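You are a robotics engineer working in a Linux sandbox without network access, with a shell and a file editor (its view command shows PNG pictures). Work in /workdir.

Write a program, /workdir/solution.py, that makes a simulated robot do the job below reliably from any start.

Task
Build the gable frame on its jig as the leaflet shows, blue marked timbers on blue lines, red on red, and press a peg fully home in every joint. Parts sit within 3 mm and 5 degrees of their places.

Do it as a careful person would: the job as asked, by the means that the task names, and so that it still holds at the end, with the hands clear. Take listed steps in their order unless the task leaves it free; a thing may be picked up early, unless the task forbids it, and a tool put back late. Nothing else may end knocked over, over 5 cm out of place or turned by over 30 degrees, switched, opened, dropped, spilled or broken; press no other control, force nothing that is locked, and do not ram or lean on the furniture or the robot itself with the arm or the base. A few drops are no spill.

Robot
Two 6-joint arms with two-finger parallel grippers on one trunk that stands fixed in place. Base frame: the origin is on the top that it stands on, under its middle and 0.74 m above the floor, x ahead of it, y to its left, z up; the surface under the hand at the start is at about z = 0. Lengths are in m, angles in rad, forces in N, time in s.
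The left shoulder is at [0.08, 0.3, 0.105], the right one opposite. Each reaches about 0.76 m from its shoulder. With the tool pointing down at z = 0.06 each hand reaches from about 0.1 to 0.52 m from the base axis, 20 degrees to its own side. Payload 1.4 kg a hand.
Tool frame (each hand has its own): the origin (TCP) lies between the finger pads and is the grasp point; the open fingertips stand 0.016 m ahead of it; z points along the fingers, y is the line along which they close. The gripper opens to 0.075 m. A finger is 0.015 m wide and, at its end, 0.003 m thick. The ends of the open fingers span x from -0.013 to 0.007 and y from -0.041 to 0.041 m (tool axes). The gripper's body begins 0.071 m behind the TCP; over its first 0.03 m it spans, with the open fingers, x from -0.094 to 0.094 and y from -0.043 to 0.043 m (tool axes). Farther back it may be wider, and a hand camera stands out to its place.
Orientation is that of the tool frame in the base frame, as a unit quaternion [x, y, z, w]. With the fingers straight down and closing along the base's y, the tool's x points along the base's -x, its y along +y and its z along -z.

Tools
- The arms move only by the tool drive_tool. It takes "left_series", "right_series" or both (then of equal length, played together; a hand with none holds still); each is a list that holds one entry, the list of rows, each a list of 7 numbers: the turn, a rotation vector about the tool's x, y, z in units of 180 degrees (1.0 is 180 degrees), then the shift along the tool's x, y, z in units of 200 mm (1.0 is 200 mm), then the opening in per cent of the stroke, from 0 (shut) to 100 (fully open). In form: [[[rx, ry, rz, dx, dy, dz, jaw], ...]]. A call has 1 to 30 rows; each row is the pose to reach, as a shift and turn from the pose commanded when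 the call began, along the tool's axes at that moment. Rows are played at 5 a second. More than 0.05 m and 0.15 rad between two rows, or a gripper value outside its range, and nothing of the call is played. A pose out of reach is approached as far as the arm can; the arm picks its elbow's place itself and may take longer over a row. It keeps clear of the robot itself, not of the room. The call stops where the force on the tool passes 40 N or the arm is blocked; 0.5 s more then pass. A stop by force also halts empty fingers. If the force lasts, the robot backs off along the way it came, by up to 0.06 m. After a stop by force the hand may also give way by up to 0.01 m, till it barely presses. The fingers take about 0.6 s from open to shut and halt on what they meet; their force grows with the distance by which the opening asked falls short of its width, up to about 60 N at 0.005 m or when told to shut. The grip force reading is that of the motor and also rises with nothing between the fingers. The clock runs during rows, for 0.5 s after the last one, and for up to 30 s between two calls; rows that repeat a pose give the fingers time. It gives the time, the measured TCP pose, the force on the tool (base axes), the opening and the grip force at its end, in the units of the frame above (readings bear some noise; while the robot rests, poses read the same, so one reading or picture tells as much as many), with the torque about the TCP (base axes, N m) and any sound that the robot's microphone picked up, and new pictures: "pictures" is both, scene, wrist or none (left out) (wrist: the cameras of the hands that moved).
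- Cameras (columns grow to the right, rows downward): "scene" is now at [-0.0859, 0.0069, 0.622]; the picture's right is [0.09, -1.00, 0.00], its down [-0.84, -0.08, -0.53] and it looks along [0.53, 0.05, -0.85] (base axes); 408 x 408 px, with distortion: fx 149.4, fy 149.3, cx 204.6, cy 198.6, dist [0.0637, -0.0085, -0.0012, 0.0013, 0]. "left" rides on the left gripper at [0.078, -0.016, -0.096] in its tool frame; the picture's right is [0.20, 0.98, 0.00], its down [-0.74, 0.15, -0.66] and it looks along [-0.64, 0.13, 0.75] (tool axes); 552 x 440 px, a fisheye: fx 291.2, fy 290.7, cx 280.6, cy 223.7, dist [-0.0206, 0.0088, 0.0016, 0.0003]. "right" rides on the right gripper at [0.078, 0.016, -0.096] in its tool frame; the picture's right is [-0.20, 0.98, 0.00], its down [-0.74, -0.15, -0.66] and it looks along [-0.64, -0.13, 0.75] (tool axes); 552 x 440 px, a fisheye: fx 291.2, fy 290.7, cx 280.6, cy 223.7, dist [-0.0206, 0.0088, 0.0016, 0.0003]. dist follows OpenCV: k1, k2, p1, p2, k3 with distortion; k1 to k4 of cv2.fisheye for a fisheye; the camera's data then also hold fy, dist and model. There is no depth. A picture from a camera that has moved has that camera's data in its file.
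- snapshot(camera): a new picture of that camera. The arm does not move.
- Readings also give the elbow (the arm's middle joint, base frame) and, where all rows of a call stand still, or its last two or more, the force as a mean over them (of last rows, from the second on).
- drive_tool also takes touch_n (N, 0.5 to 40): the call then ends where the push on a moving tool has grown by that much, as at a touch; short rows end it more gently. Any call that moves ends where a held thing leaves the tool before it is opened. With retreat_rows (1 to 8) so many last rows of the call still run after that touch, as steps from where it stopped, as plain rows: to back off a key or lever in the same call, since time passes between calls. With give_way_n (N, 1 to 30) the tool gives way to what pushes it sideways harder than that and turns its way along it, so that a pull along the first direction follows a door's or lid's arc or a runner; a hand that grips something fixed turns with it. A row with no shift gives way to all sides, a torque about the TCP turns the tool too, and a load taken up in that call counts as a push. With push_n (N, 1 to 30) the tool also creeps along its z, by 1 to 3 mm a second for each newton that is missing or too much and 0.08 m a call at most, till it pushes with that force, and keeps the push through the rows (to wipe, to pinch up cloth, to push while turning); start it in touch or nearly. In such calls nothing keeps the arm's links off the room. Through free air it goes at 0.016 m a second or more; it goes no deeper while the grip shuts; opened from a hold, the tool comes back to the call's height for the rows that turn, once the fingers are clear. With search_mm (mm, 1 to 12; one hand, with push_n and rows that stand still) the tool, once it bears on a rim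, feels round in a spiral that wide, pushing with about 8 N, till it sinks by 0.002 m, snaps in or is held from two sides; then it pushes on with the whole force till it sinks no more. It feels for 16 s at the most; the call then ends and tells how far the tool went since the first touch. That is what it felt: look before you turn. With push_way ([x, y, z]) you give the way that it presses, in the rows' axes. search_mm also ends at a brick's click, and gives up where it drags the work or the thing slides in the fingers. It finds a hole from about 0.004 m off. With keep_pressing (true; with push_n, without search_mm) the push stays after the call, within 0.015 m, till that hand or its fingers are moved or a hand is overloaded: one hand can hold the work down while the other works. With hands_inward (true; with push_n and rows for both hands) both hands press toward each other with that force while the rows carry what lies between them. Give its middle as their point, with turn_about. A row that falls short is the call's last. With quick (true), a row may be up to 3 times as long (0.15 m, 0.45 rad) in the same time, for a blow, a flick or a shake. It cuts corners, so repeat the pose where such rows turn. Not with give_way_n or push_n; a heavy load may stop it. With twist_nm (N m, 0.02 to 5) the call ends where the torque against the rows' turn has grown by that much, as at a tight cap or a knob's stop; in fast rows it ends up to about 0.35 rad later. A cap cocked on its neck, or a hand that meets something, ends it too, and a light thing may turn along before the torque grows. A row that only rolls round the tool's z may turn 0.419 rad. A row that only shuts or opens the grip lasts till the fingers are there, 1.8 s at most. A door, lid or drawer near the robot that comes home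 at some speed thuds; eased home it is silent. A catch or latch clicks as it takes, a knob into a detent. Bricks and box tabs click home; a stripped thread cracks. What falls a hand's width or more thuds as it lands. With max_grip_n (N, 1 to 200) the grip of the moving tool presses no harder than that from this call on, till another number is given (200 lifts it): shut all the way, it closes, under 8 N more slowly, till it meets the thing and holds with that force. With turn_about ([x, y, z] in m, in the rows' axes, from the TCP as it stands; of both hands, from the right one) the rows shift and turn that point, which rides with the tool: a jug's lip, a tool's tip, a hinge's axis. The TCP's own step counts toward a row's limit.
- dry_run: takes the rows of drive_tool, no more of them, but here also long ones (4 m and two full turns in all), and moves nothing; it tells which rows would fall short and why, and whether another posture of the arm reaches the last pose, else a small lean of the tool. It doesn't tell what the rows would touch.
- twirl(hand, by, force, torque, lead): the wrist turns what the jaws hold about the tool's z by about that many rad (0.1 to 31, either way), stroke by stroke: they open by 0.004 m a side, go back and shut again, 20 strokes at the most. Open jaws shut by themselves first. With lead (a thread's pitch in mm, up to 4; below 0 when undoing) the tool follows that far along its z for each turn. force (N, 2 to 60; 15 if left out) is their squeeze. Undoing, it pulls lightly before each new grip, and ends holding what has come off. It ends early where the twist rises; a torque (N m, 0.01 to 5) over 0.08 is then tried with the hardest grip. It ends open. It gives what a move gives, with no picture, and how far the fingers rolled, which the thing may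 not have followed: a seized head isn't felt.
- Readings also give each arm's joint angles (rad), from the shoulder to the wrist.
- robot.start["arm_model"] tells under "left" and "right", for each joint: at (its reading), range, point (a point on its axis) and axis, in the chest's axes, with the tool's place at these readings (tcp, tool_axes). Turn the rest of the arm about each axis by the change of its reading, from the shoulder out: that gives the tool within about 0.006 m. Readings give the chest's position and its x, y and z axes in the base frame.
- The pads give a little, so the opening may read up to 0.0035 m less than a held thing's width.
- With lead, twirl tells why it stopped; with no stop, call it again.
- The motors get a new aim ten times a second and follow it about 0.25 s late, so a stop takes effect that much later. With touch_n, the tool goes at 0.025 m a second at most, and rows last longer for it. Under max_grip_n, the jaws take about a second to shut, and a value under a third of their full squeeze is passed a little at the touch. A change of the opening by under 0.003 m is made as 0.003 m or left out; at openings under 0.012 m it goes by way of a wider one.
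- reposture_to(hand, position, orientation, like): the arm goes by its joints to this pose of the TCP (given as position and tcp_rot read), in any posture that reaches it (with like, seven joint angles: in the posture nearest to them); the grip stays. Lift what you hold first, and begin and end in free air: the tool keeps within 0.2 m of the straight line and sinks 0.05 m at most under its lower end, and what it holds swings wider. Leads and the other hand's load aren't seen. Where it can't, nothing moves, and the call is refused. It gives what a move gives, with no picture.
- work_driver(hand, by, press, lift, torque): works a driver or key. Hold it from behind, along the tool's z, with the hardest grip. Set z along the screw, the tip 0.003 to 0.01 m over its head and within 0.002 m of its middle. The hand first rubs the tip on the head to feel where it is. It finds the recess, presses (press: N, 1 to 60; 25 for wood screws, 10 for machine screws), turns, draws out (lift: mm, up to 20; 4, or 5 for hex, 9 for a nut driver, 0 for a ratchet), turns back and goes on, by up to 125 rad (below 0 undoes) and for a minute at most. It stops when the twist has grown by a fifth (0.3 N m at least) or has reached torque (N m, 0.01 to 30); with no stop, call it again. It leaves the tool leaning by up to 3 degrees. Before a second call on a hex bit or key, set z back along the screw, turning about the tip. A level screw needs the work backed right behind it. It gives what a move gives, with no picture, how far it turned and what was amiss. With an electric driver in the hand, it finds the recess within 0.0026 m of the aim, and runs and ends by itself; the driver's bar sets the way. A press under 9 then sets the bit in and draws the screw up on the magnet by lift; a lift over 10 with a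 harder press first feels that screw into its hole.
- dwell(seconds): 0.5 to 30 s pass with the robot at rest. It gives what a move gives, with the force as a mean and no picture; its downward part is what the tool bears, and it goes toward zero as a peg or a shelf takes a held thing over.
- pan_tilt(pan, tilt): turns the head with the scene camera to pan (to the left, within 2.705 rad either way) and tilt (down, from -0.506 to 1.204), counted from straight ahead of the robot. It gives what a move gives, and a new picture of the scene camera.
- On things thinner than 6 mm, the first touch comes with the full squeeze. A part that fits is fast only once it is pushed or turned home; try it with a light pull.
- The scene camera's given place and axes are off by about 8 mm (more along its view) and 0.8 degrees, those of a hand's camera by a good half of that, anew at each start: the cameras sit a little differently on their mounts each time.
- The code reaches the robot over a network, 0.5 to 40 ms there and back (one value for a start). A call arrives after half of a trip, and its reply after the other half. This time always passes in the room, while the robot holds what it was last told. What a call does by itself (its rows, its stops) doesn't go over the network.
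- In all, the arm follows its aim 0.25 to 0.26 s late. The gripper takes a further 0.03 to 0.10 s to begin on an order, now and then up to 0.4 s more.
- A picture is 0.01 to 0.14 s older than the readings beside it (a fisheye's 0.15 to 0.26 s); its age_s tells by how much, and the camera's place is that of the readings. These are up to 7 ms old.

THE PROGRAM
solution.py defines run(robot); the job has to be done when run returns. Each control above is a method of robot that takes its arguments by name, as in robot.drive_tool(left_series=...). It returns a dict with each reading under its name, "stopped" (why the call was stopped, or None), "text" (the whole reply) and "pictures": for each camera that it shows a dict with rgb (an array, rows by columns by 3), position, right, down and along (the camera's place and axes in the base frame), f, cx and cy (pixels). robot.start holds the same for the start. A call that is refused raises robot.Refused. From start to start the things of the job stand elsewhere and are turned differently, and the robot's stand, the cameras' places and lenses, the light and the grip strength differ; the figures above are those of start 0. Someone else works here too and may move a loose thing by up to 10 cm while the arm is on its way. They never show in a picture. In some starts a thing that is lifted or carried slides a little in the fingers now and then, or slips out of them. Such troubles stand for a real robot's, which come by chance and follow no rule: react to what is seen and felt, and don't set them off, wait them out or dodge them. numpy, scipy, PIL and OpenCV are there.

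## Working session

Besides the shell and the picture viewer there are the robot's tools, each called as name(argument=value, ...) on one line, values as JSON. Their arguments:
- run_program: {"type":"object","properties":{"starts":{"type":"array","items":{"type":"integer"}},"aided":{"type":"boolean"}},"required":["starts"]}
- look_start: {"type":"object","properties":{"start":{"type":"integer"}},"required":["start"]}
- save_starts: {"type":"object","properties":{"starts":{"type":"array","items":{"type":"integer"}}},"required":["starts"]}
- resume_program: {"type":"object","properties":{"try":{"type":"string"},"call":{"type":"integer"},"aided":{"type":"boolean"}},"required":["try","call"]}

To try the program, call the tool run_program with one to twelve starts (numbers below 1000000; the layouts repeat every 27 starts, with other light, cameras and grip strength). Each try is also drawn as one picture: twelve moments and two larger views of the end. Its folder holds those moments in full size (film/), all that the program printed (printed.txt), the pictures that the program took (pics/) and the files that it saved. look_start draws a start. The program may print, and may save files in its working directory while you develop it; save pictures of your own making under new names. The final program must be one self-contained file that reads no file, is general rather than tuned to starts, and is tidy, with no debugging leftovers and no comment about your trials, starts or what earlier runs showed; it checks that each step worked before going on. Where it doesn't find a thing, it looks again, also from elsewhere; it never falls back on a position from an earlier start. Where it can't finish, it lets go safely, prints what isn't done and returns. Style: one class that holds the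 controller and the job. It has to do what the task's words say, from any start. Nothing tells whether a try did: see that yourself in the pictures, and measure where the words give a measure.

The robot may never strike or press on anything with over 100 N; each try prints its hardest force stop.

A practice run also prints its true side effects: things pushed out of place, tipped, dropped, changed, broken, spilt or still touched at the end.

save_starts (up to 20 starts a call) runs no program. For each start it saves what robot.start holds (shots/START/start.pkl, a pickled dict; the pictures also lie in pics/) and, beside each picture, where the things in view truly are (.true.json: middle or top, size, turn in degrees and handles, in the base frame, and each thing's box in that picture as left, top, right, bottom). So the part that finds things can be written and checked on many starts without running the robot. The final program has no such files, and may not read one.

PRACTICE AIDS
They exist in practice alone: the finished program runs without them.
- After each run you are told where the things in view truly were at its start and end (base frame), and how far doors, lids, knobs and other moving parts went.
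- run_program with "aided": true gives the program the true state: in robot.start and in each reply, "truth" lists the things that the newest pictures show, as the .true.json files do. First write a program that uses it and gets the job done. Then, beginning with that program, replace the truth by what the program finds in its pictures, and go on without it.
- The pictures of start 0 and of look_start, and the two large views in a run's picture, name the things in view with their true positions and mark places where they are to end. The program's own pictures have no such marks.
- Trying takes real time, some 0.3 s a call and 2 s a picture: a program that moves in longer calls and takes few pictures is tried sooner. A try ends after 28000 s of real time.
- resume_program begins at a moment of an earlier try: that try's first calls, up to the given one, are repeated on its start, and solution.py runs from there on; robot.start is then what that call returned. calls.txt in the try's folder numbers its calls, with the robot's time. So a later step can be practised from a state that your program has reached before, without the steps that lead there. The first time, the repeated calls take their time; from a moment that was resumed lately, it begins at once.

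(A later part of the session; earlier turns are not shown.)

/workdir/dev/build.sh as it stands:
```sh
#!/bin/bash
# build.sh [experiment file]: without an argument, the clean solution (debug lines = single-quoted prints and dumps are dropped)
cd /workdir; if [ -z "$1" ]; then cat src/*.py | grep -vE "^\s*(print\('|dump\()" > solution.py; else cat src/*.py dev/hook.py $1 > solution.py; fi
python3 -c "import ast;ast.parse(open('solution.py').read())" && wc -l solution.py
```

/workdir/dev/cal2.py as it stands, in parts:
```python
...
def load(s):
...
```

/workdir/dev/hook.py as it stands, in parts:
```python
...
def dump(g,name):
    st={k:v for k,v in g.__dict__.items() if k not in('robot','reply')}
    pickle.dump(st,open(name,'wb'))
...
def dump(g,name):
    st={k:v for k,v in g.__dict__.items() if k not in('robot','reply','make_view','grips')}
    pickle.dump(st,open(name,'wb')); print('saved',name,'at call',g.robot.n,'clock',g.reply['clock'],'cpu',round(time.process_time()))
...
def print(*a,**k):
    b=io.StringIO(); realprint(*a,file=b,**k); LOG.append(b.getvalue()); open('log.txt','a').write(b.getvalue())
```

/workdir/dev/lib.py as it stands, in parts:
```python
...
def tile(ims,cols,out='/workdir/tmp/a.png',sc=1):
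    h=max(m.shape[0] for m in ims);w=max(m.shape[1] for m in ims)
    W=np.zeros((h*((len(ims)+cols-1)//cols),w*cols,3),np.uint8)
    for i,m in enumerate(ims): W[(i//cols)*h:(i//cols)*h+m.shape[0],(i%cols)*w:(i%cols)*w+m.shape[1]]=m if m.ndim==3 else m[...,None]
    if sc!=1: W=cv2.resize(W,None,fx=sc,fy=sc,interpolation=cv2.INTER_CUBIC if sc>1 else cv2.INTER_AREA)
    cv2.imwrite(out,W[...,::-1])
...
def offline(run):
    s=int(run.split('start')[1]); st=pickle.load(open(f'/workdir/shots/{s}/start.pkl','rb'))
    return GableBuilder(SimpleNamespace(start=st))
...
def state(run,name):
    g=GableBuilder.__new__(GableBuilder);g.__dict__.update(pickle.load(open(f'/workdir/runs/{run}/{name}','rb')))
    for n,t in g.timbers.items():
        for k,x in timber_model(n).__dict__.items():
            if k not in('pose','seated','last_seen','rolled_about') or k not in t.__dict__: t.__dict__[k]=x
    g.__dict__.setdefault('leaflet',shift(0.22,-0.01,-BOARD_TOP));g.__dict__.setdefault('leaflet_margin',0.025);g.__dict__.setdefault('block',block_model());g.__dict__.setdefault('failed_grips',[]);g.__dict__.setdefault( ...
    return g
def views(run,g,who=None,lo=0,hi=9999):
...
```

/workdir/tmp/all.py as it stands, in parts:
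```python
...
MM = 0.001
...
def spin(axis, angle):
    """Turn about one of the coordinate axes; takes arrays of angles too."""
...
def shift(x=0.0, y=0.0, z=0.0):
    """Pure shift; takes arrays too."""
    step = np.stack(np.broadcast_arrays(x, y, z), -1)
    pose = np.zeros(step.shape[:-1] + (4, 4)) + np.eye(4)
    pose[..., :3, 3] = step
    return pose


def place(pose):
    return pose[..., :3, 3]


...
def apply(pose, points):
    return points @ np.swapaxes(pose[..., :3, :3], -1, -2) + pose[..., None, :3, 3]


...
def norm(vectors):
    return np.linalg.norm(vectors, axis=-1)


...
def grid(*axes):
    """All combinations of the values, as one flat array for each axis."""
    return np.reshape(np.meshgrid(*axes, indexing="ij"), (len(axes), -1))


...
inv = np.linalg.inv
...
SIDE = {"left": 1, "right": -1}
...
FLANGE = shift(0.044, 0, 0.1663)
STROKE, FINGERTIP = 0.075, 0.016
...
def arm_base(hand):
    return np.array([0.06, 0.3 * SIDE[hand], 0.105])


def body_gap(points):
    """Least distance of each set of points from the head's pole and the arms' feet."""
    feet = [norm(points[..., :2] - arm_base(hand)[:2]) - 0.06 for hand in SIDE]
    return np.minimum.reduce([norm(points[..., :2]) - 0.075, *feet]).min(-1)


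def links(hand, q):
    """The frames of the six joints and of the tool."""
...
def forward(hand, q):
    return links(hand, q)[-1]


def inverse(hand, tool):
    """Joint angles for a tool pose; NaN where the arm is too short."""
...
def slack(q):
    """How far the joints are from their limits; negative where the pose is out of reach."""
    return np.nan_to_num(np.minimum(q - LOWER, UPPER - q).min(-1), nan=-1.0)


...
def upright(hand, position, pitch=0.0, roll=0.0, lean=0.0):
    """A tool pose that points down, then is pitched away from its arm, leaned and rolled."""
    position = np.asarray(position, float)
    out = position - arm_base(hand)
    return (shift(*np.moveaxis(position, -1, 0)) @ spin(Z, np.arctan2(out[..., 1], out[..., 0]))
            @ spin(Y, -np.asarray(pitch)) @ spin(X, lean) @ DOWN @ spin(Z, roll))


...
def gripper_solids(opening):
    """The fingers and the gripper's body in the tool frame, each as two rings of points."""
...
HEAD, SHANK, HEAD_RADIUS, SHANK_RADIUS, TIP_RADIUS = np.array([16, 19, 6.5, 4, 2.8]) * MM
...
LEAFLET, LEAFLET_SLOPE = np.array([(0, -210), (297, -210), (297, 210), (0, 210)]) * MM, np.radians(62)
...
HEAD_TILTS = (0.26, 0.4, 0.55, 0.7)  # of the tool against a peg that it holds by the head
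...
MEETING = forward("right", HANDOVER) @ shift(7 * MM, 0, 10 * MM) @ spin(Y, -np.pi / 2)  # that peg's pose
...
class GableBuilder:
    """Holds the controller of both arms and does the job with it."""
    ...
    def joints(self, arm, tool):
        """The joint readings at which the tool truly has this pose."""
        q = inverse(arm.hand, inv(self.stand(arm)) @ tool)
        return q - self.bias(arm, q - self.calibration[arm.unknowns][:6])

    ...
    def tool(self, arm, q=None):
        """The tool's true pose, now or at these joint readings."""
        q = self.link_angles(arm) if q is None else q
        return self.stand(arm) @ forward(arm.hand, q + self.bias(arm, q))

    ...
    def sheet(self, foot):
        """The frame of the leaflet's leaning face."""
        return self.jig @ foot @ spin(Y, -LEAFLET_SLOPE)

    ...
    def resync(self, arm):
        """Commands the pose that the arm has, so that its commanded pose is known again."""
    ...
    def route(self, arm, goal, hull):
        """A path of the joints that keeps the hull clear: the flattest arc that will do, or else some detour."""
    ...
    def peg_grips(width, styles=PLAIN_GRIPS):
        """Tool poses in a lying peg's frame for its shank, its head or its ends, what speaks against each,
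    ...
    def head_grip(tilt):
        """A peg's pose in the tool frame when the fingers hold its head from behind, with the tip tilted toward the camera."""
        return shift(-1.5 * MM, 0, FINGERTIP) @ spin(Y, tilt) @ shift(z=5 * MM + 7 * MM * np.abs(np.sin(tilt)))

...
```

```bash
cd /workdir; cat > tmp/t80.py <<'E'
exec(open('/workdir/dev/lib.py').read())
g=state('040_start5','trouble619.pkl'); g.robot=SimpleNamespace(n=0)
r,l=g.right,g.left
print('q',r.q,'aim',r.aim,'want',r.want)
for a in (r,l): print(a.hand,[np.round(place(f),3).tolist() for f in links(a.hand,a.q)])
v=views('040_start5',g,None,612,619)
for x in v: print(x.n,x.q,x.who[-3:])
print('leaflet',g.sheet(g.leaflet), LEAFLET)
print('block',place(g.block.pose))
q0=v[-1].q
hull=g.hull(r); goal=g.joints(r,MEETING@inv(r.grip)); print('goal',goal)
r.want=g.joints(r,shift(z=0.032)@g.tool(r,q0))
path=g.route(r,goal,hull)
for q in path[::4]: print(q,[np.round(place(f),3).tolist() for f in links('right',q)[2:5]],place(forward('right',q)))
E
python3 tmp/t80.py; ls runs/040_start5/film; ls runs/040_start5 | head -50 | tr '\n' ' '
```

```text
q [0.51  0.525 1.959 1.421 1.336 0.616] aim [0.507 0.686 1.971 1.257 1.399 0.694] want [0.511 0.674 1.982 1.264 1.392 0.688]
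right [[0.06, -0.3, 0.105], [0.077, -0.29, 0.105], [0.193, -0.226, 0.333], [0.365, -0.129, 0.176], [0.32, -0.154, 0.123], [0.32, -0.154, 0.123], [0.208, -0.025, 0.137]]
left [[0.06, 0.3, 0.105], [0.079, 0.306, 0.105], [0.104, 0.314, 0.368], [0.344, 0.392, 0.37], [0.349, 0.394, 0.296], [0.349, 0.394, 0.296], [0.317, 0.39, 0.127]]
614 [ 0.866 -0.01   2.357  1.335 -0.237 -0.509] ['travel', 'look', 'drive']
615 [ 0.847  0.092  2.421  1.18  -0.247 -0.52 ] ['move', 'follow', 'drive']
leaflet [[ 0.469 -0.002 -0.883  0.593]
 [ 0.001  1.    -0.002 -0.015]
 [ 0.883  0.     0.469  0.   ]
 [ 0.     0.     0.     1.   ]] [[ 0.    -0.21 ]
 [ 0.297 -0.21 ]
 [ 0.297  0.21 ]
 [ 0.     0.21 ]]
block [ 0.365 -0.367  0.027]
goal [0.511 0.674 1.982 1.264 1.392 0.688]
[ 0.845  0.005  2.355  1.332 -0.249 -0.522] [[0.074, -0.284, 0.369], [0.217, -0.123, 0.237], [0.191, -0.152, 0.174]] [ 0.162 -0.279  0.061]
[ 0.802  0.029  2.33   1.34  -0.241 -0.517] [[0.079, -0.28, 0.369], [0.229, -0.125, 0.237], [0.202, -0.154, 0.175]] [ 0.165 -0.279  0.062]
[ 0.762  0.062  2.305  1.342 -0.219 -0.5  ] [[0.086, -0.275, 0.368], [0.241, -0.127, 0.235], [0.212, -0.155, 0.173]] [ 0.167 -0.277  0.061]
[ 0.725  0.097  2.281  1.343 -0.183 -0.474] [[0.094, -0.27, 0.368], [0.253, -0.129, 0.232], [0.223, -0.156, 0.17]] [ 0.166 -0.273  0.058]
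[ 0.691  0.134  2.256  1.343 -0.132 -0.436] [[0.103, -0.265, 0.367], [0.265, -0.13, 0.229], [0.234, -0.157, 0.167]] [ 0.164 -0.266  0.055]
[ 0.659  0.173  2.231  1.342 -0.066 -0.387] [[0.112, -0.26, 0.365], [0.277, -0.132, 0.224], [0.244, -0.157, 0.163]] [ 0.16  -0.257  0.051]
[ 0.631  0.214  2.206  1.34   0.014 -0.328] [[0.121, -0.255, 0.363], [0.288, -0.133, 0.219], [0.254, -0.158, 0.158]] [ 0.156 -0.245  0.047]
[ 0.606  0.257  2.181  1.336  0.109 -0.258] [[0.132, -0.25, 0.36], [0.299, -0.134, 0.212], [0.264, -0.159, 0.153]] [ 0.15  -0.229  0.043]
[ 0.584  0.302  2.156  1.332  0.218 -0.178] [[0.142, -0.246, 0.357], [0.31, -0.135, 0.205], [0.273, -0.159, 0.146]] [ 0.146 -0.209  0.041]
[ 0.564  0.348  2.131  1.326  0.342 -0.086] [[0.153, -0.241, 0.353], [0.32, -0.135, 0.197], [0.282, -0.16, 0.139]] [ 0.142 -0.186  0.041]
[0.548 0.396 2.107 1.319 0.481 0.016] [[0.164, -0.236, 0.349], [0.33, -0.135, 0.188], [0.29, -0.16, 0.13]] [ 0.142 -0.159  0.043]
[0.535 0.447 2.082 1.311 0.634 0.129] [[0.175, -0.232, 0.343], [0.339, -0.135, 0.177], [0.298, -0.159, 0.121]] [ 0.144 -0.13   0.049]
[0.524 0.498 2.057 1.302 0.801 0.252] [[0.187, -0.227, 0.337], [0.347, -0.134, 0.166], [0.305, -0.158, 0.11]] [ 0.152 -0.1    0.057]
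[0.517 0.552 2.032 1.292 0.984 0.387] [[0.198, -0.222, 0.33], [0.355, -0.132, 0.154], [0.312, -0.157, 0.099]] [ 0.167 -0.07   0.068]
[0.512 0.609 2.007 1.28  1.181 0.532] [[0.209, -0.216, 0.322], [0.361, -0.13, 0.14], [0.317, -0.155, 0.086]] [ 0.188 -0.042  0.081]
[0.511 0.674 1.982 1.264 1.392 0.688] [[0.221, -0.21, 0.311], [0.367, -0.128, 0.123], [0.322, -0.153, 0.07]] [ 0.217 -0.019  0.092]
00_0s.png
01_54s.png
02_94s.png
03_156s.png
04_277s.png
05_426s.png
06_585s.png
07_807s.png
08_997s.png
09_1229s.png
10_1439s.png
11_1688s.png
calls.txt film film.png log.txt p0.pkl p1.pkl p10.pkl p2.pkl p3.pkl p4.pkl p5.pkl p6.pkl p7.pkl p8.pkl p9.pkl pics printed.txt solution.py survey.pkl t0.pkl t1.pkl t2.pkl t3.pkl t4.pkl t5.pkl t6.pkl t7.pkl trouble259.pkl trouble562.pkl trouble619.pkl trouble722.pkl trouble733.pkl trouble744.pkl trouble754.pkl v 
```

```bash
cd /workdir; cat > tmp/t81.py <<'E'
exec(open('/workdir/dev/lib.py').read())
g=state('040_start5','trouble619.pkl'); g.robot=SimpleNamespace(n=0)
print(MEETING)
st=grid((0,np.pi),[0.5*MM],np.linspace(-0.6,0.6,9),[0],[0],[0],[0]).T
tools,costs,handy=g.peg_grips(2*SHANK_RADIUS,st)
for dz in (0,0.04):
  M=shift(z=dz)@MEETING
  for s,t,c,h in zip(st,tools,costs,handy):
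    q=inverse('right',M@t)
    if h: print(dz,s[[0,2]],inv(t)[:3,2],round(c,1),h,q,round(slack(q),2),[round(place(f)[2],3) for f in links('right',q)[3:5]])
  for tilt in HEAD_TILTS:
    t=M@spin(Z,np.pi/2)@inv(g.head_grip(tilt))
    for back in (0,0.05):
      q=inverse('left',t@shift(z=-back)); print('   left',tilt,q,round(slack(q),2),[round(place(f)[2],3) for f in links('left',q)[3:5]])
E
python3 tmp/t81.py; grep -h "^peg" runs/0{39,40}_start*/log.txt | grep True | grep 0.008 | sed -E 's/.*\] \[ *(-?[0-9.]+) +-?[0-9.]+ +(-?[0-9.]+) *\].*/\1 \2/' | awk '{printf "%.1f %.1f\n",$1,$2}' | sort | uniq -c
```

```text
[[-0.425  0.829  0.363  0.223]
 [ 0.589  0.558 -0.585 -0.009]
 [-0.687 -0.034 -0.725  0.1  ]
 [ 0.     0.     0.     1.   ]]
0 [ 0.   -0.15] [-0.989  0.     0.149] 0.1 True [0.589 0.181 1.981 1.017 0.662 1.567] 0.49 [np.float64(0.278), np.float64(0.204)]
0 [0. 0.] [-1.  0.  0.] 0.0 True [0.543 0.226 2.023 0.979 0.809 1.5  ] 0.56 [np.float64(0.255), np.float64(0.182)]
0 [0.   0.15] [-0.989  0.    -0.149] 0.1 True [0.501 0.29  2.05  0.965 0.953 1.414] 0.57 [np.float64(0.231), np.float64(0.158)]
0 [0.  0.3] [-0.955  0.    -0.296] 0.5 True [0.471 0.375 2.062 0.976 1.094 1.306] 0.44 [np.float64(0.203), np.float64(0.132)]
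0 [0.   0.45] [-0.9    0.    -0.435] 1.0 True [0.456 0.483 2.05  1.041 1.23  1.152] 0.31 [np.float64(0.172), np.float64(0.105)]
0 [0.  0.6] [-0.825  0.    -0.565] 1.7 True [0.454 0.637 1.992 1.242 1.358 0.864] 0.18 [np.float64(0.133), np.float64(0.078)]
0 [ 3.142 -0.45 ] [ 0.9    0.    -0.435] 1.0 True [ 0.543  0.246  1.979  1.103  1.257 -1.731] 0.28 [np.float64(0.26), np.float64(0.187)]
0 [ 3.142 -0.3  ] [ 0.955  0.    -0.296] 0.5 True [ 0.596  0.173  1.973  1.022  1.112 -1.561] 0.42 [np.float64(0.282), np.float64(0.208)]
0 [3.142 0.6  ] [0.825 0.    0.565] 1.7 True [ 0.828  0.205  1.978  0.942  0.214 -1.33 ] 0.59 [np.float64(0.272), np.float64(0.198)]
   left 0.26 [-1.1   -0.399  2.433  0.321 -0.2    1.457] 0.6 [np.float64(0.292), np.float64(0.24)]
   left 0.26 [-1.045 -0.572  2.381  0.555 -0.238  1.497] 0.56 [np.float64(0.328), np.float64(0.275)]
   left 0.4 [-0.979 -0.396  2.436  0.332 -0.424  1.544] 0.51 [np.float64(0.291), np.float64(0.238)]
   left 0.4 [-0.868 -0.544  2.374  0.583 -0.5    1.636] 0.42 [np.float64(0.326), np.float64(0.271)]
   left 0.55 [-0.857 -0.353  2.419  0.366 -0.657  1.653] 0.41 [np.float64(0.289), np.float64(0.233)]
   left 0.55 [-0.702 -0.455  2.339  0.653 -0.752  1.814] 0.24 [np.float64(0.324), np.float64(0.263)]
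   left 0.7 [-0.751 -0.271  2.377  0.438 -0.871  1.792] 0.27 [np.float64(0.286), np.float64(0.225)]
   left 0.7 [-0.574 -0.31   2.267  0.789 -0.955  2.046] 0.01 [np.float64(0.32), np.float64(0.251)]
0.04 [ 0.   -0.15] [-0.989  0.     0.149] 0.1 True [0.589 0.14  1.864 1.175 0.662 1.567] 0.36 [np.float64(0.318), np.float64(0.244)]
0.04 [0. 0.] [-1.  0.  0.] 0.0 True [0.543 0.172 1.919 1.137 0.809 1.5  ] 0.4 [np.float64(0.295), np.float64(0.222)]
0.04 [0.   0.15] [-0.989  0.    -0.149] 0.1 True [0.501 0.223 1.961 1.121 0.953 1.414] 0.41 [np.float64(0.271), np.float64(0.198)]
0.04 [0.  0.3] [-0.955  0.    -0.296] 0.5 True [0.471 0.294 1.989 1.13  1.094 1.306] 0.41 [np.float64(0.243), np.float64(0.172)]
0.04 [0.   0.45] [-0.9    0.    -0.435] 1.0 True [0.456 0.389 1.996 1.188 1.23  1.152] 0.31 [np.float64(0.212), np.float64(0.145)]
0.04 [0.  0.6] [-0.825  0.    -0.565] 1.7 True [0.454 0.532 1.963 1.377 1.358 0.864] 0.16 [np.float64(0.173), np.float64(0.118)]
0.04 [ 3.142 -0.45 ] [ 0.9    0.    -0.435] 1.0 True [ 0.543  0.195  1.874  1.259  1.257 -1.731] 0.28 [np.float64(0.3), np.float64(0.227)]
0.04 [ 3.142 -0.3  ] [ 0.955  0.    -0.296] 0.5 True [ 0.596  0.134  1.854  1.179  1.112 -1.561] 0.36 [np.float64(0.322), np.float64(0.248)]
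0.04 [3.142 0.6  ] [0.825 0.    0.565] 1.7 True [ 0.828  0.161  1.865  1.099  0.214 -1.33 ] 0.44 [np.float64(0.312), np.float64(0.238)]
   left 0.26 [-1.1   -0.424  2.287  0.492 -0.2    1.457] 0.6 [np.float64(0.332), np.float64(0.28)]
   left 0.26 [-1.045 -0.558  2.216  0.707 -0.238  1.497] 0.56 [np.float64(0.368), np.float64(0.315)]
   left 0.4 [-0.979 -0.421  2.29   0.504 -0.424  1.544] 0.51 [np.float64(0.331), np.float64(0.278)]
   left 0.4 [-0.868 -0.534  2.211  0.737 -0.5    1.636] 0.42 [np.float64(0.366), np.float64(0.311)]
   left 0.55 [-0.857 -0.383  2.277  0.538 -0.657  1.653] 0.41 [np.float64(0.329), np.float64(0.273)]
   left 0.55 [-0.702 -0.454  2.18   0.811 -0.752  1.814] 0.24 [np.float64(0.364), np.float64(0.303)]
   left 0.7 [-0.751 -0.307  2.24   0.611 -0.871  1.792] 0.27 [np.float64(0.326), np.float64(0.265)]
   left 0.7 [-0.574 -0.321  2.115  0.952 -0.955  2.046] 0.01 [np.float64(0.36), np.float64(0.291)]
      8 -0.8 -0.6
      2 -0.9 -0.4
      1 -1.0 -0.0
      7 -1.0 -0.1
      8 -1.0 -0.3
     63 -1.0 0.0
     39 -1.0 0.1
      1 0.8 0.6
      1 0.9 -0.4
      2 0.9 0.5
     27 1.0 -0.3
```

```bash
cd /workdir
cat > dev/x23.py <<'E'
def run(robot):
    g=GableBuilder(robot); rng=np.random.default_rng(int(os.getcwd().split('start')[1].split('_')[0])); out=[]
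    for arm in g.arms: g.resync(arm)
    t0=time.time()
    while len(out)<500 and time.time()-t0<900:
        arm=g.right if rng.random()<0.8 else g.left; h=arm.hand
        az=rng.uniform(-2.0,2.0); z=rng.choice([0.018,0.018,0.036,0.07,0.1]); op=rng.choice([0,0.02,0.06])
        T=upright(h,arm_base(h)*(1,1,0)+(0.2*np.cos(az),0.2*np.sin(az),z),rng.uniform(-0.9,0.3),rng.uniform(-2.1,2.1),rng.normal()*0.25)
        way=-np.array([np.cos(az),np.sin(az),0])
        Ts=shift(*np.outer(np.arange(-0.04,0.18,0.004),way).T)@T
        hull=g.hull(arm,op); gaps=body_gap(apply(Ts,hull)); qs=inverse(h,Ts)
        k=np.argmax(gaps<0.05)
        if gaps[k]>=0.05 or k==0: continue
        qs=qs[k:k+20]; ok=slack(qs)>0.02
        n=len(qs) if ok.all() else np.argmin(ok)
        if n<6: continue
        qs=qs[:n]
        lead=np.linspace(arm.aim,qs[0],10)[1:-1]+np.sin(np.linspace(0,np.pi,10))[1:-1,None]*[0,0.1,-0.25,0,0,0]
        if slack(lead).min()<0.01: continue
        rows=np.r_[lead,qs]; steps=inv(forward(h,arm.aim))@forward(h,rows)
        series=np.c_[Rotation.from_matrix(steps[:,:3,:3]).as_rotvec()/np.pi,place(steps)/0.2,np.full(len(rows),100*op/STROKE)]
        try: text=robot.dry_run(**{h+'_series':[series.tolist()]})['text']
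        except robot.Refused as e: text='REFUSED '+str(e)
        out.append((h,rows,op,text))
    pickle.dump(out,open('dry.pkl','wb')); realprint(len(out),time.time()-t0)
E
dev/build.sh dev/x23.py
```

```text
2290 solution.py
```

run_program(starts=[0,1,2], aided=true)

```text
start 0: the program ran to its end; ended at 17 s after 502 calls; force stops 0; side effects: none; picture: runs/041_start0/film.png
truly, at the start (base frame, m): tie beam middle [0.402, 0.338, 0.01], turned 1.0 degrees; collar beam middle [0.293, 0.577, 0.01], turned -66.0 degrees; blue marked post middle [0.234, 0.447, 0.01], turned 0.0 degrees; blue marked brace middle [0.398, -0.404, 0.01], turned -6.0 degrees; blue marked rafter middle [0.437, -0.159, 0.01], turned 2.0 degrees; red marked post middle [0.397, -0.206, 0.01], turned -1.0 degrees; red marked brace middle [0.483, 0.461, 0.01], turned 1.0 degrees; red marked rafter middle [0.374, 0.398, 0.01], turned 1.0 degrees; oak peg middle [0.229, -0.351, 0.007], turned 133.0 degrees; oak peg middle [0.182, 0.027, 0.007], turned 62.0 degrees; oak peg middle [0.345, -0.253, 0.007], turned 35.0 degrees; oak peg middle [0.417, -0.257, 0.007], turned -13.0 degrees; oak peg middle [0.207, -0.117, 0.011], turned 170.0 degrees; oak peg middle [0.628, -0.206, 0.007], turned -38.0 degrees; oak peg middle [0.285, -0.402, 0.007], turned 139.0 degrees; oak peg middle [0.512, -0.256, 0.007], turned -92.0 degrees
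truly, at the end (base frame, m): tie beam middle [0.402, 0.338, 0.01], turned 1.0 degrees; collar beam middle [0.293, 0.577, 0.01], turned -66.0 degrees; blue marked post middle [0.234, 0.447, 0.01], turned 0.0 degrees; blue marked brace middle [0.398, -0.404, 0.01], turned -6.0 degrees; blue marked rafter middle [0.437, -0.159, 0.01], turned 2.0 degrees; red marked post middle [0.397, -0.206, 0.01], turned -1.0 degrees; red marked brace middle [0.483, 0.461, 0.01], turned 1.0 degrees; red marked rafter middle [0.374, 0.398, 0.01], turned 1.0 degrees; oak peg middle [0.229, -0.351, 0.007], turned 133.0 degrees; oak peg middle [0.182, 0.027, 0.007], turned 62.0 degrees; oak peg middle [0.345, -0.253, 0.007], turned 35.0 degrees; oak peg middle [0.417, -0.257, 0.007], turned -13.0 degrees; oak peg middle [0.207, -0.117, 0.011], turned 170.0 degrees; oak peg middle [0.628, -0.206, 0.007], turned -38.0 degrees; oak peg middle [0.285, -0.402, 0.007], turned 139.0 degrees; oak peg middle [0.512, -0.256, 0.007], turned -92.0 degrees
500 124.2593834400177

start 1: the program ran to its end; ended at 16 s after 502 calls; force stops 0; side effects: none; picture: runs/041_start1/film.png
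truly, at the start (base frame, m): tie beam middle [0.353, 0.339, 0.01], turned -2.0 degrees; collar beam middle [0.46, 0.571, 0.01], turned 15.0 degrees; blue marked post middle [0.238, 0.472, 0.01], turned 13.0 degrees; blue marked brace middle [0.257, -0.221, 0.01], turned -1.0 degrees; blue marked rafter middle [0.348, -0.173, 0.01], turned -1.0 degrees; red marked post middle [0.448, -0.218, 0.01], turned 4.0 degrees; red marked brace middle [0.452, 0.461, 0.01], turned 18.0 degrees; red marked rafter middle [0.375, 0.385, 0.01], turned 0.0 degrees; oak peg middle [0.665, -0.311, 0.007], turned -69.0 degrees; oak peg middle [0.12, -0.199, 0.007], turned -81.0 degrees; oak peg middle [0.61, -0.184, 0.007], turned 90.0 degrees; oak peg middle [0.391, -0.267, 0.007], turned -9.0 degrees; oak peg middle [0.43, -0.371, 0.007], turned 64.0 degrees; oak peg middle [0.341, -0.262, 0.007], turned 3.0 degrees; oak peg middle [0.652, -0.189, 0.007], turned 106.0 degrees; oak peg middle [0.155, -0.26, 0.007], turned 176.0 degrees
truly, at the end (base frame, m): tie beam middle [0.353, 0.339, 0.01], turned -2.0 degrees; collar beam middle [0.46, 0.571, 0.01], turned 15.0 degrees; blue marked post middle [0.238, 0.472, 0.01], turned 13.0 degrees; blue marked brace middle [0.257, -0.221, 0.01], turned -1.0 degrees; blue marked rafter middle [0.348, -0.173, 0.01], turned -1.0 degrees; red marked post middle [0.448, -0.218, 0.01], turned 4.0 degrees; red marked brace middle [0.452, 0.461, 0.01], turned 18.0 degrees; red marked rafter middle [0.375, 0.385, 0.01], turned 0.0 degrees; oak peg middle [0.665, -0.311, 0.007], turned -69.0 degrees; oak peg middle [0.12, -0.199, 0.007], turned -81.0 degrees; oak peg middle [0.61, -0.184, 0.007], turned 90.0 degrees; oak peg middle [0.391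, -0.267, 0.007], turned -9.0 degrees; oak peg middle [0.43, -0.371, 0.007], turned 64.0 degrees; oak peg middle [0.341, -0.262, 0.007], turned 3.0 degrees; oak peg middle [0.652, -0.189, 0.007], turned 106.0 degrees; oak peg middle [0.155, -0.26, 0.007], turned 176.0 degrees
500 122.07886743545532

start 2: the program ran to its end; ended at 16 s after 502 calls; force stops 0; side effects: none; picture: runs/041_start2/film.png
truly, at the start (base frame, m): tie beam middle [0.358, 0.317, 0.01], turned 1.0 degrees; collar beam middle [0.255, 0.578, 0.01], turned 79.0 degrees; blue marked post middle [0.123, 0.514, 0.01], turned 12.0 degrees; blue marked brace middle [0.235, -0.211, 0.01], turned 0.0 degrees; blue marked rafter middle [0.275, -0.17, 0.01], turned 0.0 degrees; red marked post middle [0.406, -0.214, 0.01], turned -4.0 degrees; red marked brace middle [0.476, 0.465, 0.01], turned 18.0 degrees; red marked rafter middle [0.239, 0.4, 0.01], turned -14.0 degrees; oak peg middle [0.456, -0.154, 0.007], turned 91.0 degrees; oak peg middle [-0.004, -0.198, 0.007], turned -41.0 degrees; oak peg middle [0.502, -0.373, 0.007], turned -125.0 degrees; oak peg middle [0.085, -0.066, 0.007], turned 155.0 degrees; oak peg middle [0.425, -0.373, 0.007], turned 2.0 degrees; oak peg middle [0.504, -0.267, 0.007], turned -10.0 degrees; oak peg middle [0.355, -0.392, 0.007], turned 163.0 degrees; oak peg middle [0.233, -0.402, 0.007], turned -68.0 degrees
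truly, at the end (base frame, m): tie beam middle [0.358, 0.317, 0.01], turned 1.0 degrees; collar beam middle [0.255, 0.578, 0.01], turned 79.0 degrees; blue marked post middle [0.123, 0.514, 0.01], turned 12.0 degrees; blue marked brace middle [0.235, -0.211, 0.01], turned 0.0 degrees; blue marked rafter middle [0.275, -0.17, 0.01], turned 0.0 degrees; red marked post middle [0.406, -0.214, 0.01], turned -4.0 degrees; red marked brace middle [0.476, 0.465, 0.01], turned 18.0 degrees; red marked rafter middle [0.239, 0.4, 0.01], turned -14.0 degrees; oak peg middle [0.456, -0.154, 0.007], turned 91.0 degrees; oak peg middle [-0.004, -0.198, 0.007], turned -41.0 degrees; oak peg middle [0.502, -0.373, 0.007], turned -125.0 degrees; oak peg middle [0.085, -0.066, 0.007], turned 155.0 degrees; oak peg middle [0.425, -0.373, 0.007], turned 2.0 degrees; oak peg middle [0.504, -0.267, 0.007], turned -10.0 degrees; oak peg middle [0.355, -0.392, 0.007], turned 163.0 degrees; oak peg middle [0.233, -0.402, 0.007], turned -68.0 degrees
500 127.84814023971558
```

```bash
cd /workdir; cat > tmp/t82.py <<'E'
exec(open('/workdir/dev/lib.py').read())
import re,collections
D=sum((pickle.load(open(f'runs/041_start{s}/dry.pkl','rb')) for s in range(3)),[])
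for d in D[:5]: print(len(d[1]),d[3][:420],'\n')
print(collections.Counter(re.sub(r'[-\d.]+','N',x) for d in D for x in re.findall(r'\(row \d+: ([^;]*)',d[3])).most_common(10))
E
python3 tmp/t82.py
```

```text
28 right hand would fall short: row 9, 10, 11, 12, 13, 14, 15, 16, 17, 18, 19, 20, 21, 22, 23, 24, 25, 26, 27, 28 (row 9: the arm would meet the robot's body; short by 0.003 m and 0.017 rad; no clear posture reaches the last pose from here) 

28 right hand would fall short: row 20, 21, 22, 23, 24, 25, 26, 27, 28 (row 20: the arm would meet the robot's body; short by 0.004 m and 0.0 rad; no clear posture reaches the last pose from here) 

28 right hand would fall short: row 21, 22, 23, 24, 25, 26, 27, 28 (row 21: the arm would meet the robot's body; short by 0.004 m and 0.0 rad; no clear posture reaches the last pose from here) 

28 right hand would fall short: row 25, 26, 27, 28 (row 25: the arm would meet the robot's body; short by 0.005 m and 0.0 rad; no clear posture reaches the last pose from here; it does with the tool turned by [0.227, 0.471, 0.035] rad about the base axes) 

28 every row is in reach 

[("the arm would meet the robot's body", 1352), ('joint N at its end (N is at the shoulder)', 24)]
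```

```bash
cd /workdir; cat > tmp/t83.py <<'E'
exec(open('/workdir/dev/lib.py').read())
import re,collections
D=sum((pickle.load(open(f'runs/041_start{s}/dry.pkl','rb')) for s in range(3)),[])
g=offline('x_start0')
S=[] # hand,q,op,hit
for h,rows,op,text in D:
    m=re.search(r"\(row (\d+): the arm would meet",text)
    if m:
        k=int(m.group(1))-1
        if k>8: S+=[(h,q,op,0) for q in rows[8:k]]+[(h,rows[k],op,1)]
        elif k==8: S+=[(h,rows[k],op,2)]
        else: S+=[(h,rows[k],op,3)]
    elif 'every row' in text: S+=[(h,q,op,0) for q in rows[8:]]
pickle.dump(S,open('tmp/S.pkl','wb'))
print(collections.Counter(s[3] for s in S))
ims=[]
P=[];H=[]
for h,q,op,hit in S:
    a=g.left if h=='left' else g.right
    p=apply(forward(h,q),np.vstack(gripper_solids(op)))-arm_base(h)*(1,1,0); p[:,1]*=-SIDE[h]
    c=apply(forward(h,q),place(a.mount)[None])-arm_base(h)*(1,1,0); c[:,1]*=-SIDE[h]
    if hit==0: P.append(p); H.append(c)
P=np.vstack(P);H=np.vstack(H)
def plot(A,B,col,im):
    u=np.round(200+A*1000*1.2).astype(int); v=np.round(200-B*1000*1.2).astype(int); ok=(u>=0)&(u<400)&(v>=0)&(v<400); im[v[ok],u[ok]]=col
for lo,hi in ((0,.02),(.02,.045),(.045,.07),(.07,.1),(.1,.13),(.13,.17)):
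    im=np.zeros((400,400,3),np.uint8)
    m=(P[:,2]>=lo)&(P[:,2]<hi); plot(P[m,0],P[m,1],(255,255,255),im)
    m=(H[:,2]>=lo)&(H[:,2]<hi); plot(H[m,0],H[m,1],(0,255,0),im)
    for r in (60,80,100): cv2.circle(im,(200,200),int(r*1.2),(255,80,80),1)
    cv2.putText(im,f'z {lo}-{hi}',(5,15),0,.5,(255,255,0)); ims.append(im)
tile(ims,3)
E
python3 tmp/t83.py
```

```text
Counter({0: 15016, 1: 1201, 2: 151})
```

View /workdir/tmp/a.png

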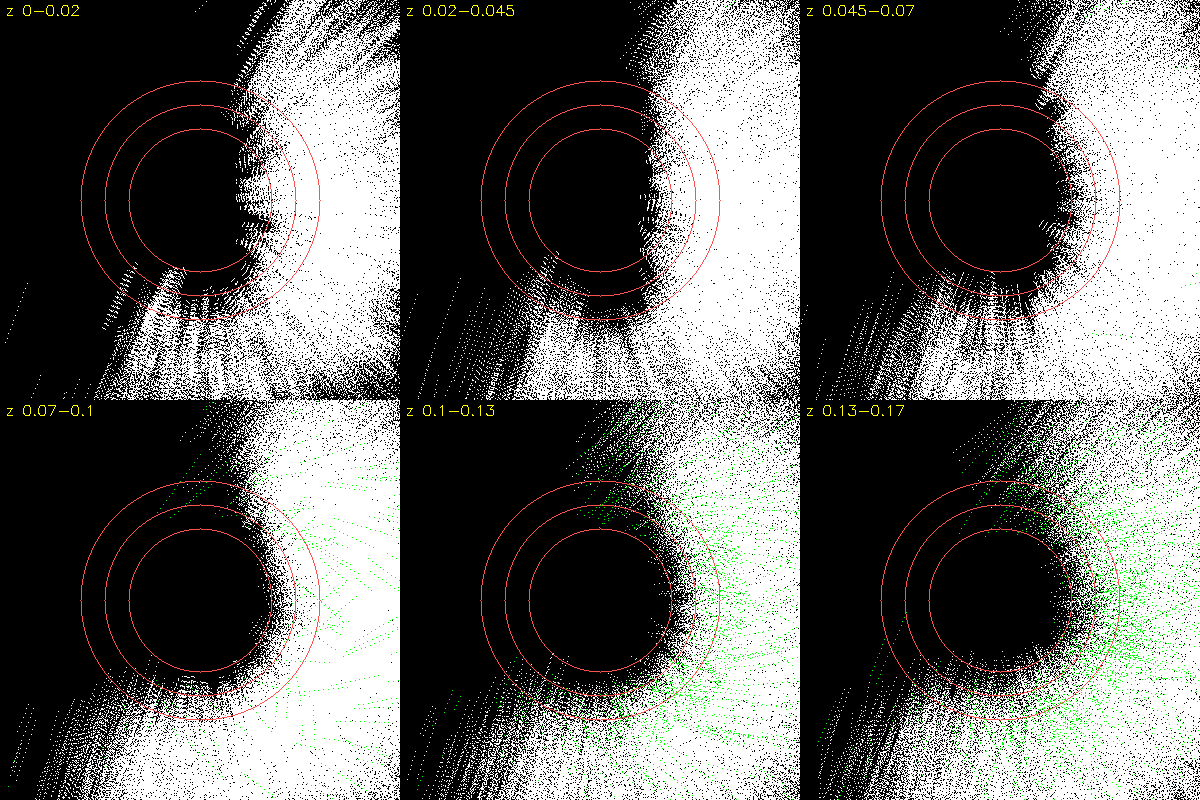

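```bash
cd /workdir; cat > tmp/t84.py <<'E'
exec(open('/workdir/dev/lib.py').read())
S=pickle.load(open('tmp/S.pkl','rb')); g=offline('x_start0')
hit=np.array([s[3] for s in S]); 
F=[];
for h,q,op,_ in S:
    a=g.left if h=='left' else g.right; T=forward(h,q); b=arm_base(h)*(1,1,0)
    sol=gripper_solids(op); body=apply(T,sol[0])-b; fing=apply(T,np.vstack(sol[1:]))-b
    cam=apply(T,place(a.mount)[None])[0]-b; wr=place(T@inv(FLANGE))-b
    top=apply(T,np.array([[-0.044,0,-0.13]]))[0]-b
    def bar(p):
        p=p.reshape(-1,3); d=np.c_[p[:,0]-0.035,p[:,1]*SIDE[h]-0.07,p[:,2]-0.045]
        return (norm(np.maximum(d,0))+np.minimum(d.max(1),0)).min()
    F.append([norm(body[:,:2]).min(),norm(fing[:,:2]).min(),norm(cam[:2]),norm(wr[:2]),bar(fing),bar(body),bar(cam),norm((np.vstack([body,fing,cam])+b)[:,:2]).min(),cam[2],q[2]])
F=np.array(F); pickle.dump(F,open('tmp/F.pkl','wb'))
names='body fing cam wrist barF barB barC pole camz q3'.split()
for i,n in enumerate(names): print(n,'free pct 0,.1,1,5:',np.percentile(F[hit==0,i],[0,.1,1,5]),' hit pct 5,50,95',np.percentile(F[hit==1,i],[5,50,95]))
ims=[]
for i,j in ((0,2),(0,4),(2,4),(1,4),(0,3),(2,8)):
    im=np.zeros((400,400,3),np.uint8)
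    for k,col in ((0,(90,90,255)),(1,(255,60,60)),(2,(255,255,0))):
        u=np.clip(F[hit==k,i]*1500+20,0,398).astype(int); v=np.clip(380-F[hit==k,j]*1500,0,398).astype(int); im[v,u]=col
        if k: im[v+1,u]=col; im[v,u+1]=col
    for t in range(0,250,50): cv2.line(im,(20+int(t*1.5),0),(20+int(t*1.5),399),(60,60,60)); cv2.line(im,(0,380-int(t*1.5)),(399,380-int(t*1.5)),(60,60,60))
    cv2.putText(im,f'x {names[i]} y {names[j]}',(5,15),0,.5,(255,255,0)); ims.append(im)
tile(ims,3)
E
python3 tmp/t84.py
```

```text
body free pct 0,.1,1,5: [0.032 0.045 0.058 0.071]  hit pct 5,50,95 [0.055 0.084 0.137]
fing free pct 0,.1,1,5: [0.03  0.039 0.051 0.065]  hit pct 5,50,95 [0.047 0.081 0.132]
cam free pct 0,.1,1,5: [0.043 0.047 0.056 0.071]  hit pct 5,50,95 [0.064 0.112 0.192]
wrist free pct 0,.1,1,5: [0.087 0.095 0.109 0.129]  hit pct 5,50,95 [0.109 0.178 0.237]
barF free pct 0,.1,1,5: [-0.02  -0.01   0.003  0.016]  hit pct 5,50,95 [0.003 0.033 0.078]
barB free pct 0,.1,1,5: [-0.028 -0.009  0.014  0.039]  hit pct 5,50,95 [0.028 0.066 0.116]
barC free pct 0,.1,1,5: [0.028 0.029 0.05  0.069]  hit pct 5,50,95 [0.061 0.112 0.172]
pole free pct 0,.1,1,5: [0.105 0.111 0.122 0.162]  hit pct 5,50,95 [0.162 0.32  0.396]
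camz free pct 0,.1,1,5: [0.037 0.04  0.062 0.087]  hit pct 5,50,95 [0.085 0.134 0.201]
q3 free pct 0,.1,1,5: [1.758 1.961 2.033 2.113]  hit pct 5,50,95 [2.229 2.407 2.652]
```

View /workdir/tmp/a.png

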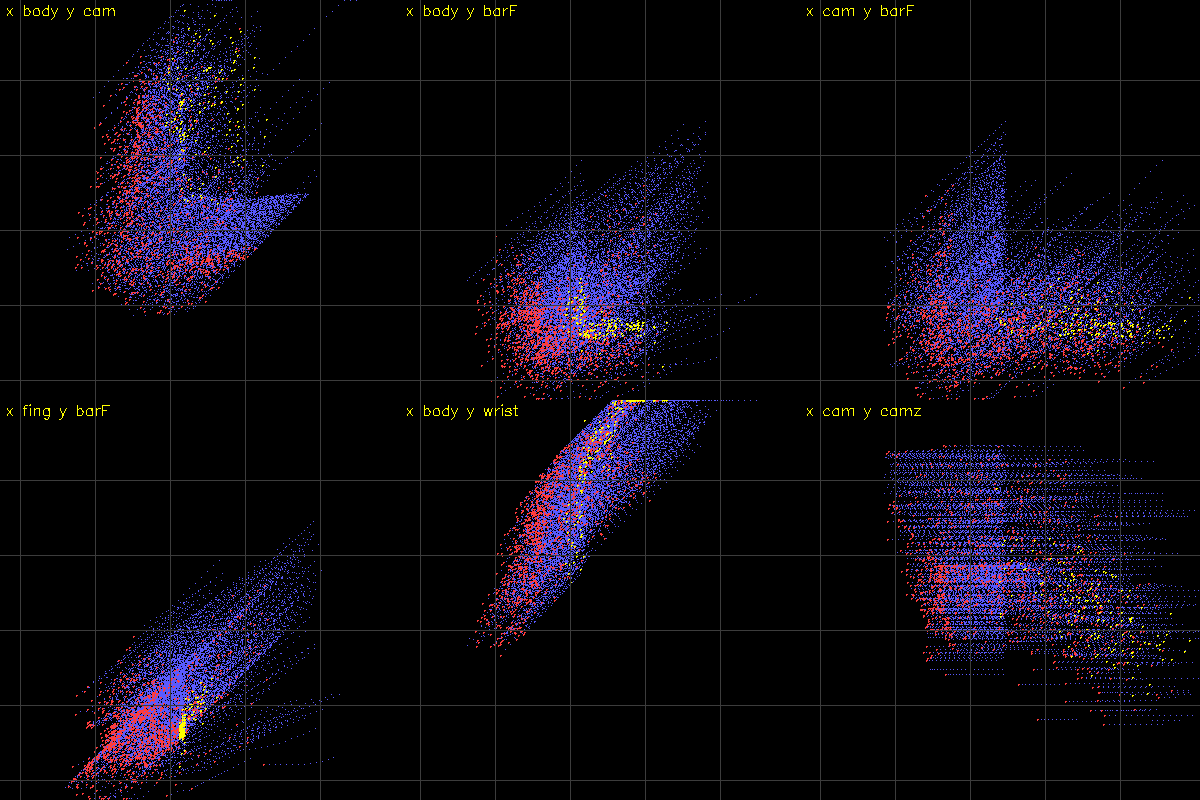

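```bash
cd /workdir; cat > tmp/t85.py <<'E'
exec(open('/workdir/dev/lib.py').read())
S=pickle.load(open('tmp/S.pkl','rb')); F=pickle.load(open('tmp/F.pkl','rb')); g=offline('x_start0')
hit=np.array([s[3] for s in S]); op=np.array([s[2] for s in S])
P=np.array([(place(forward(h,q)@shift(z=0.016))-arm_base(h)*(1,1,0))*(1,-SIDE[h],1) for h,q,_,_ in S])
far=(F[:,0]>0.095)&(F[:,2]>0.095)
ims=[]
for sel in (op<0.03,op>0.03):
 for lo,hi in ((0,.012),(.012,.04),(.04,.075)):
    im=np.zeros((400,400,3),np.uint8)
    for k,col in ((0,(90,90,255)),(1,(255,60,60)),(2,(255,255,0))):
        m=(hit==k)&(P[:,2]>=lo)&(P[:,2]<hi)&sel&(far|(k==0))
        for p in P[m]: cv2.circle(im,(int(150+p[0]*1200),int(200-p[1]*1200)),1+(k>0),col,-1)
    for r in (60,80,100): cv2.circle(im,(150,200),int(r*1.2),(120,120,120),1)
    cv2.putText(im,f'tip z {lo}-{hi}',(5,15),0,.5,(255,255,0)); ims.append(im)
tile(ims,3)
E
python3 tmp/t85.py
```

```text
(no output)
```

View /workdir/tmp/a.png

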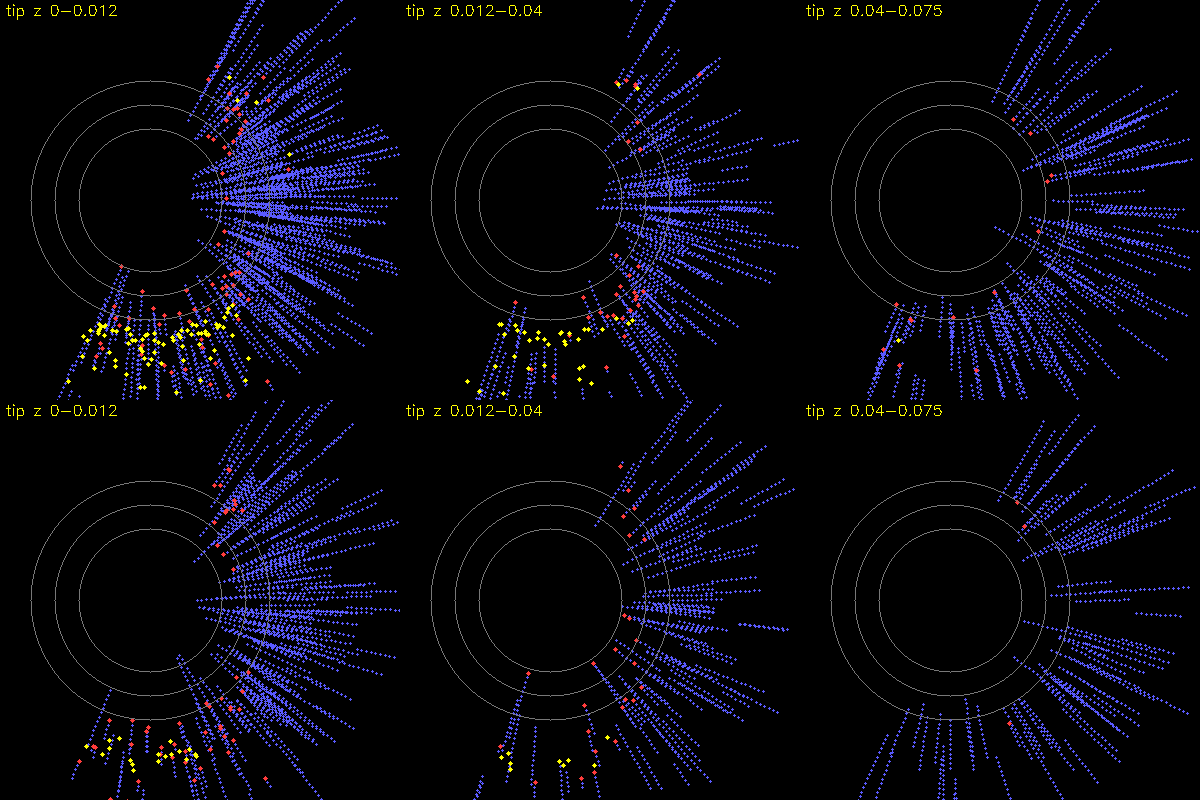

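```bash
cd /workdir; cat > tmp/t86.py <<'E'
exec(open('/workdir/dev/lib.py').read())
S=pickle.load(open('tmp/S.pkl','rb')); g=offline('x_start0')
def dense(op):
    out=[]
    for s in gripper_solids(op):
        n=len(s)//2; out+=[s[:n]+(s[n:]-s[:n])*t for t in np.linspace(0,1,5)]
    return np.vstack(out)
DN={op:dense(op) for op in (0,0.02,0.06)}
P=np.vstack([(apply(forward(h,q),DN[op])-arm_base(h)*(1,1,0))*(1,-SIDE[h],1) for h,q,op,hit in S if hit==0]).astype(np.float32)
ims=[]
def pan(A,B,txt):
    im=np.zeros((300,600,3),np.uint8); u=np.round(300+A*2000).astype(int); v=np.round(280-B*2000).astype(int); ok=(u>=0)&(u<600)&(v>=0)&(v<300)
    c=np.zeros((300,600)); np.add.at(c,(v[ok],u[ok]),1); im[:]=np.clip(np.log1p(c)*110,0,255)[...,None]
    for t in range(-140,150,20): cv2.line(im,(300+2*t,0),(300+2*t,299),(120,40,40) if t else (255,0,0)); 
    for t in range(0,150,20): cv2.line(im,(0,280-2*t),(599,280-2*t),(120,40,40))
    cv2.putText(im,txt,(5,15),0,.5,(255,255,0)); ims.append(im)
m=abs(P[:,0])<.025; pan(P[m,1],P[m,2],'y-z |x|<25')
m=(P[:,0]>.036)&(P[:,0]<.05); pan(P[m,1],P[m,2],'y-z x 36..50')
m=abs(P[:,1])<.02; pan(P[m,0],P[m,2],'x-z |y|<20')
m=(P[:,1]<-.075)&(P[:,1]>-.095); pan(P[m,0],P[m,2],'x-z y -75..-95')
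m=(P[:,1]>.075)&(P[:,1]<.095); pan(P[m,0],P[m,2],'x-z y 75..95')
m=(P[:,1]>.12)&(P[:,1]<.16); pan(P[m,0],P[m,2],'x-z y 120..160')
tile(ims,2)
E
python3 tmp/t86.py
```

```text
(no output)
```

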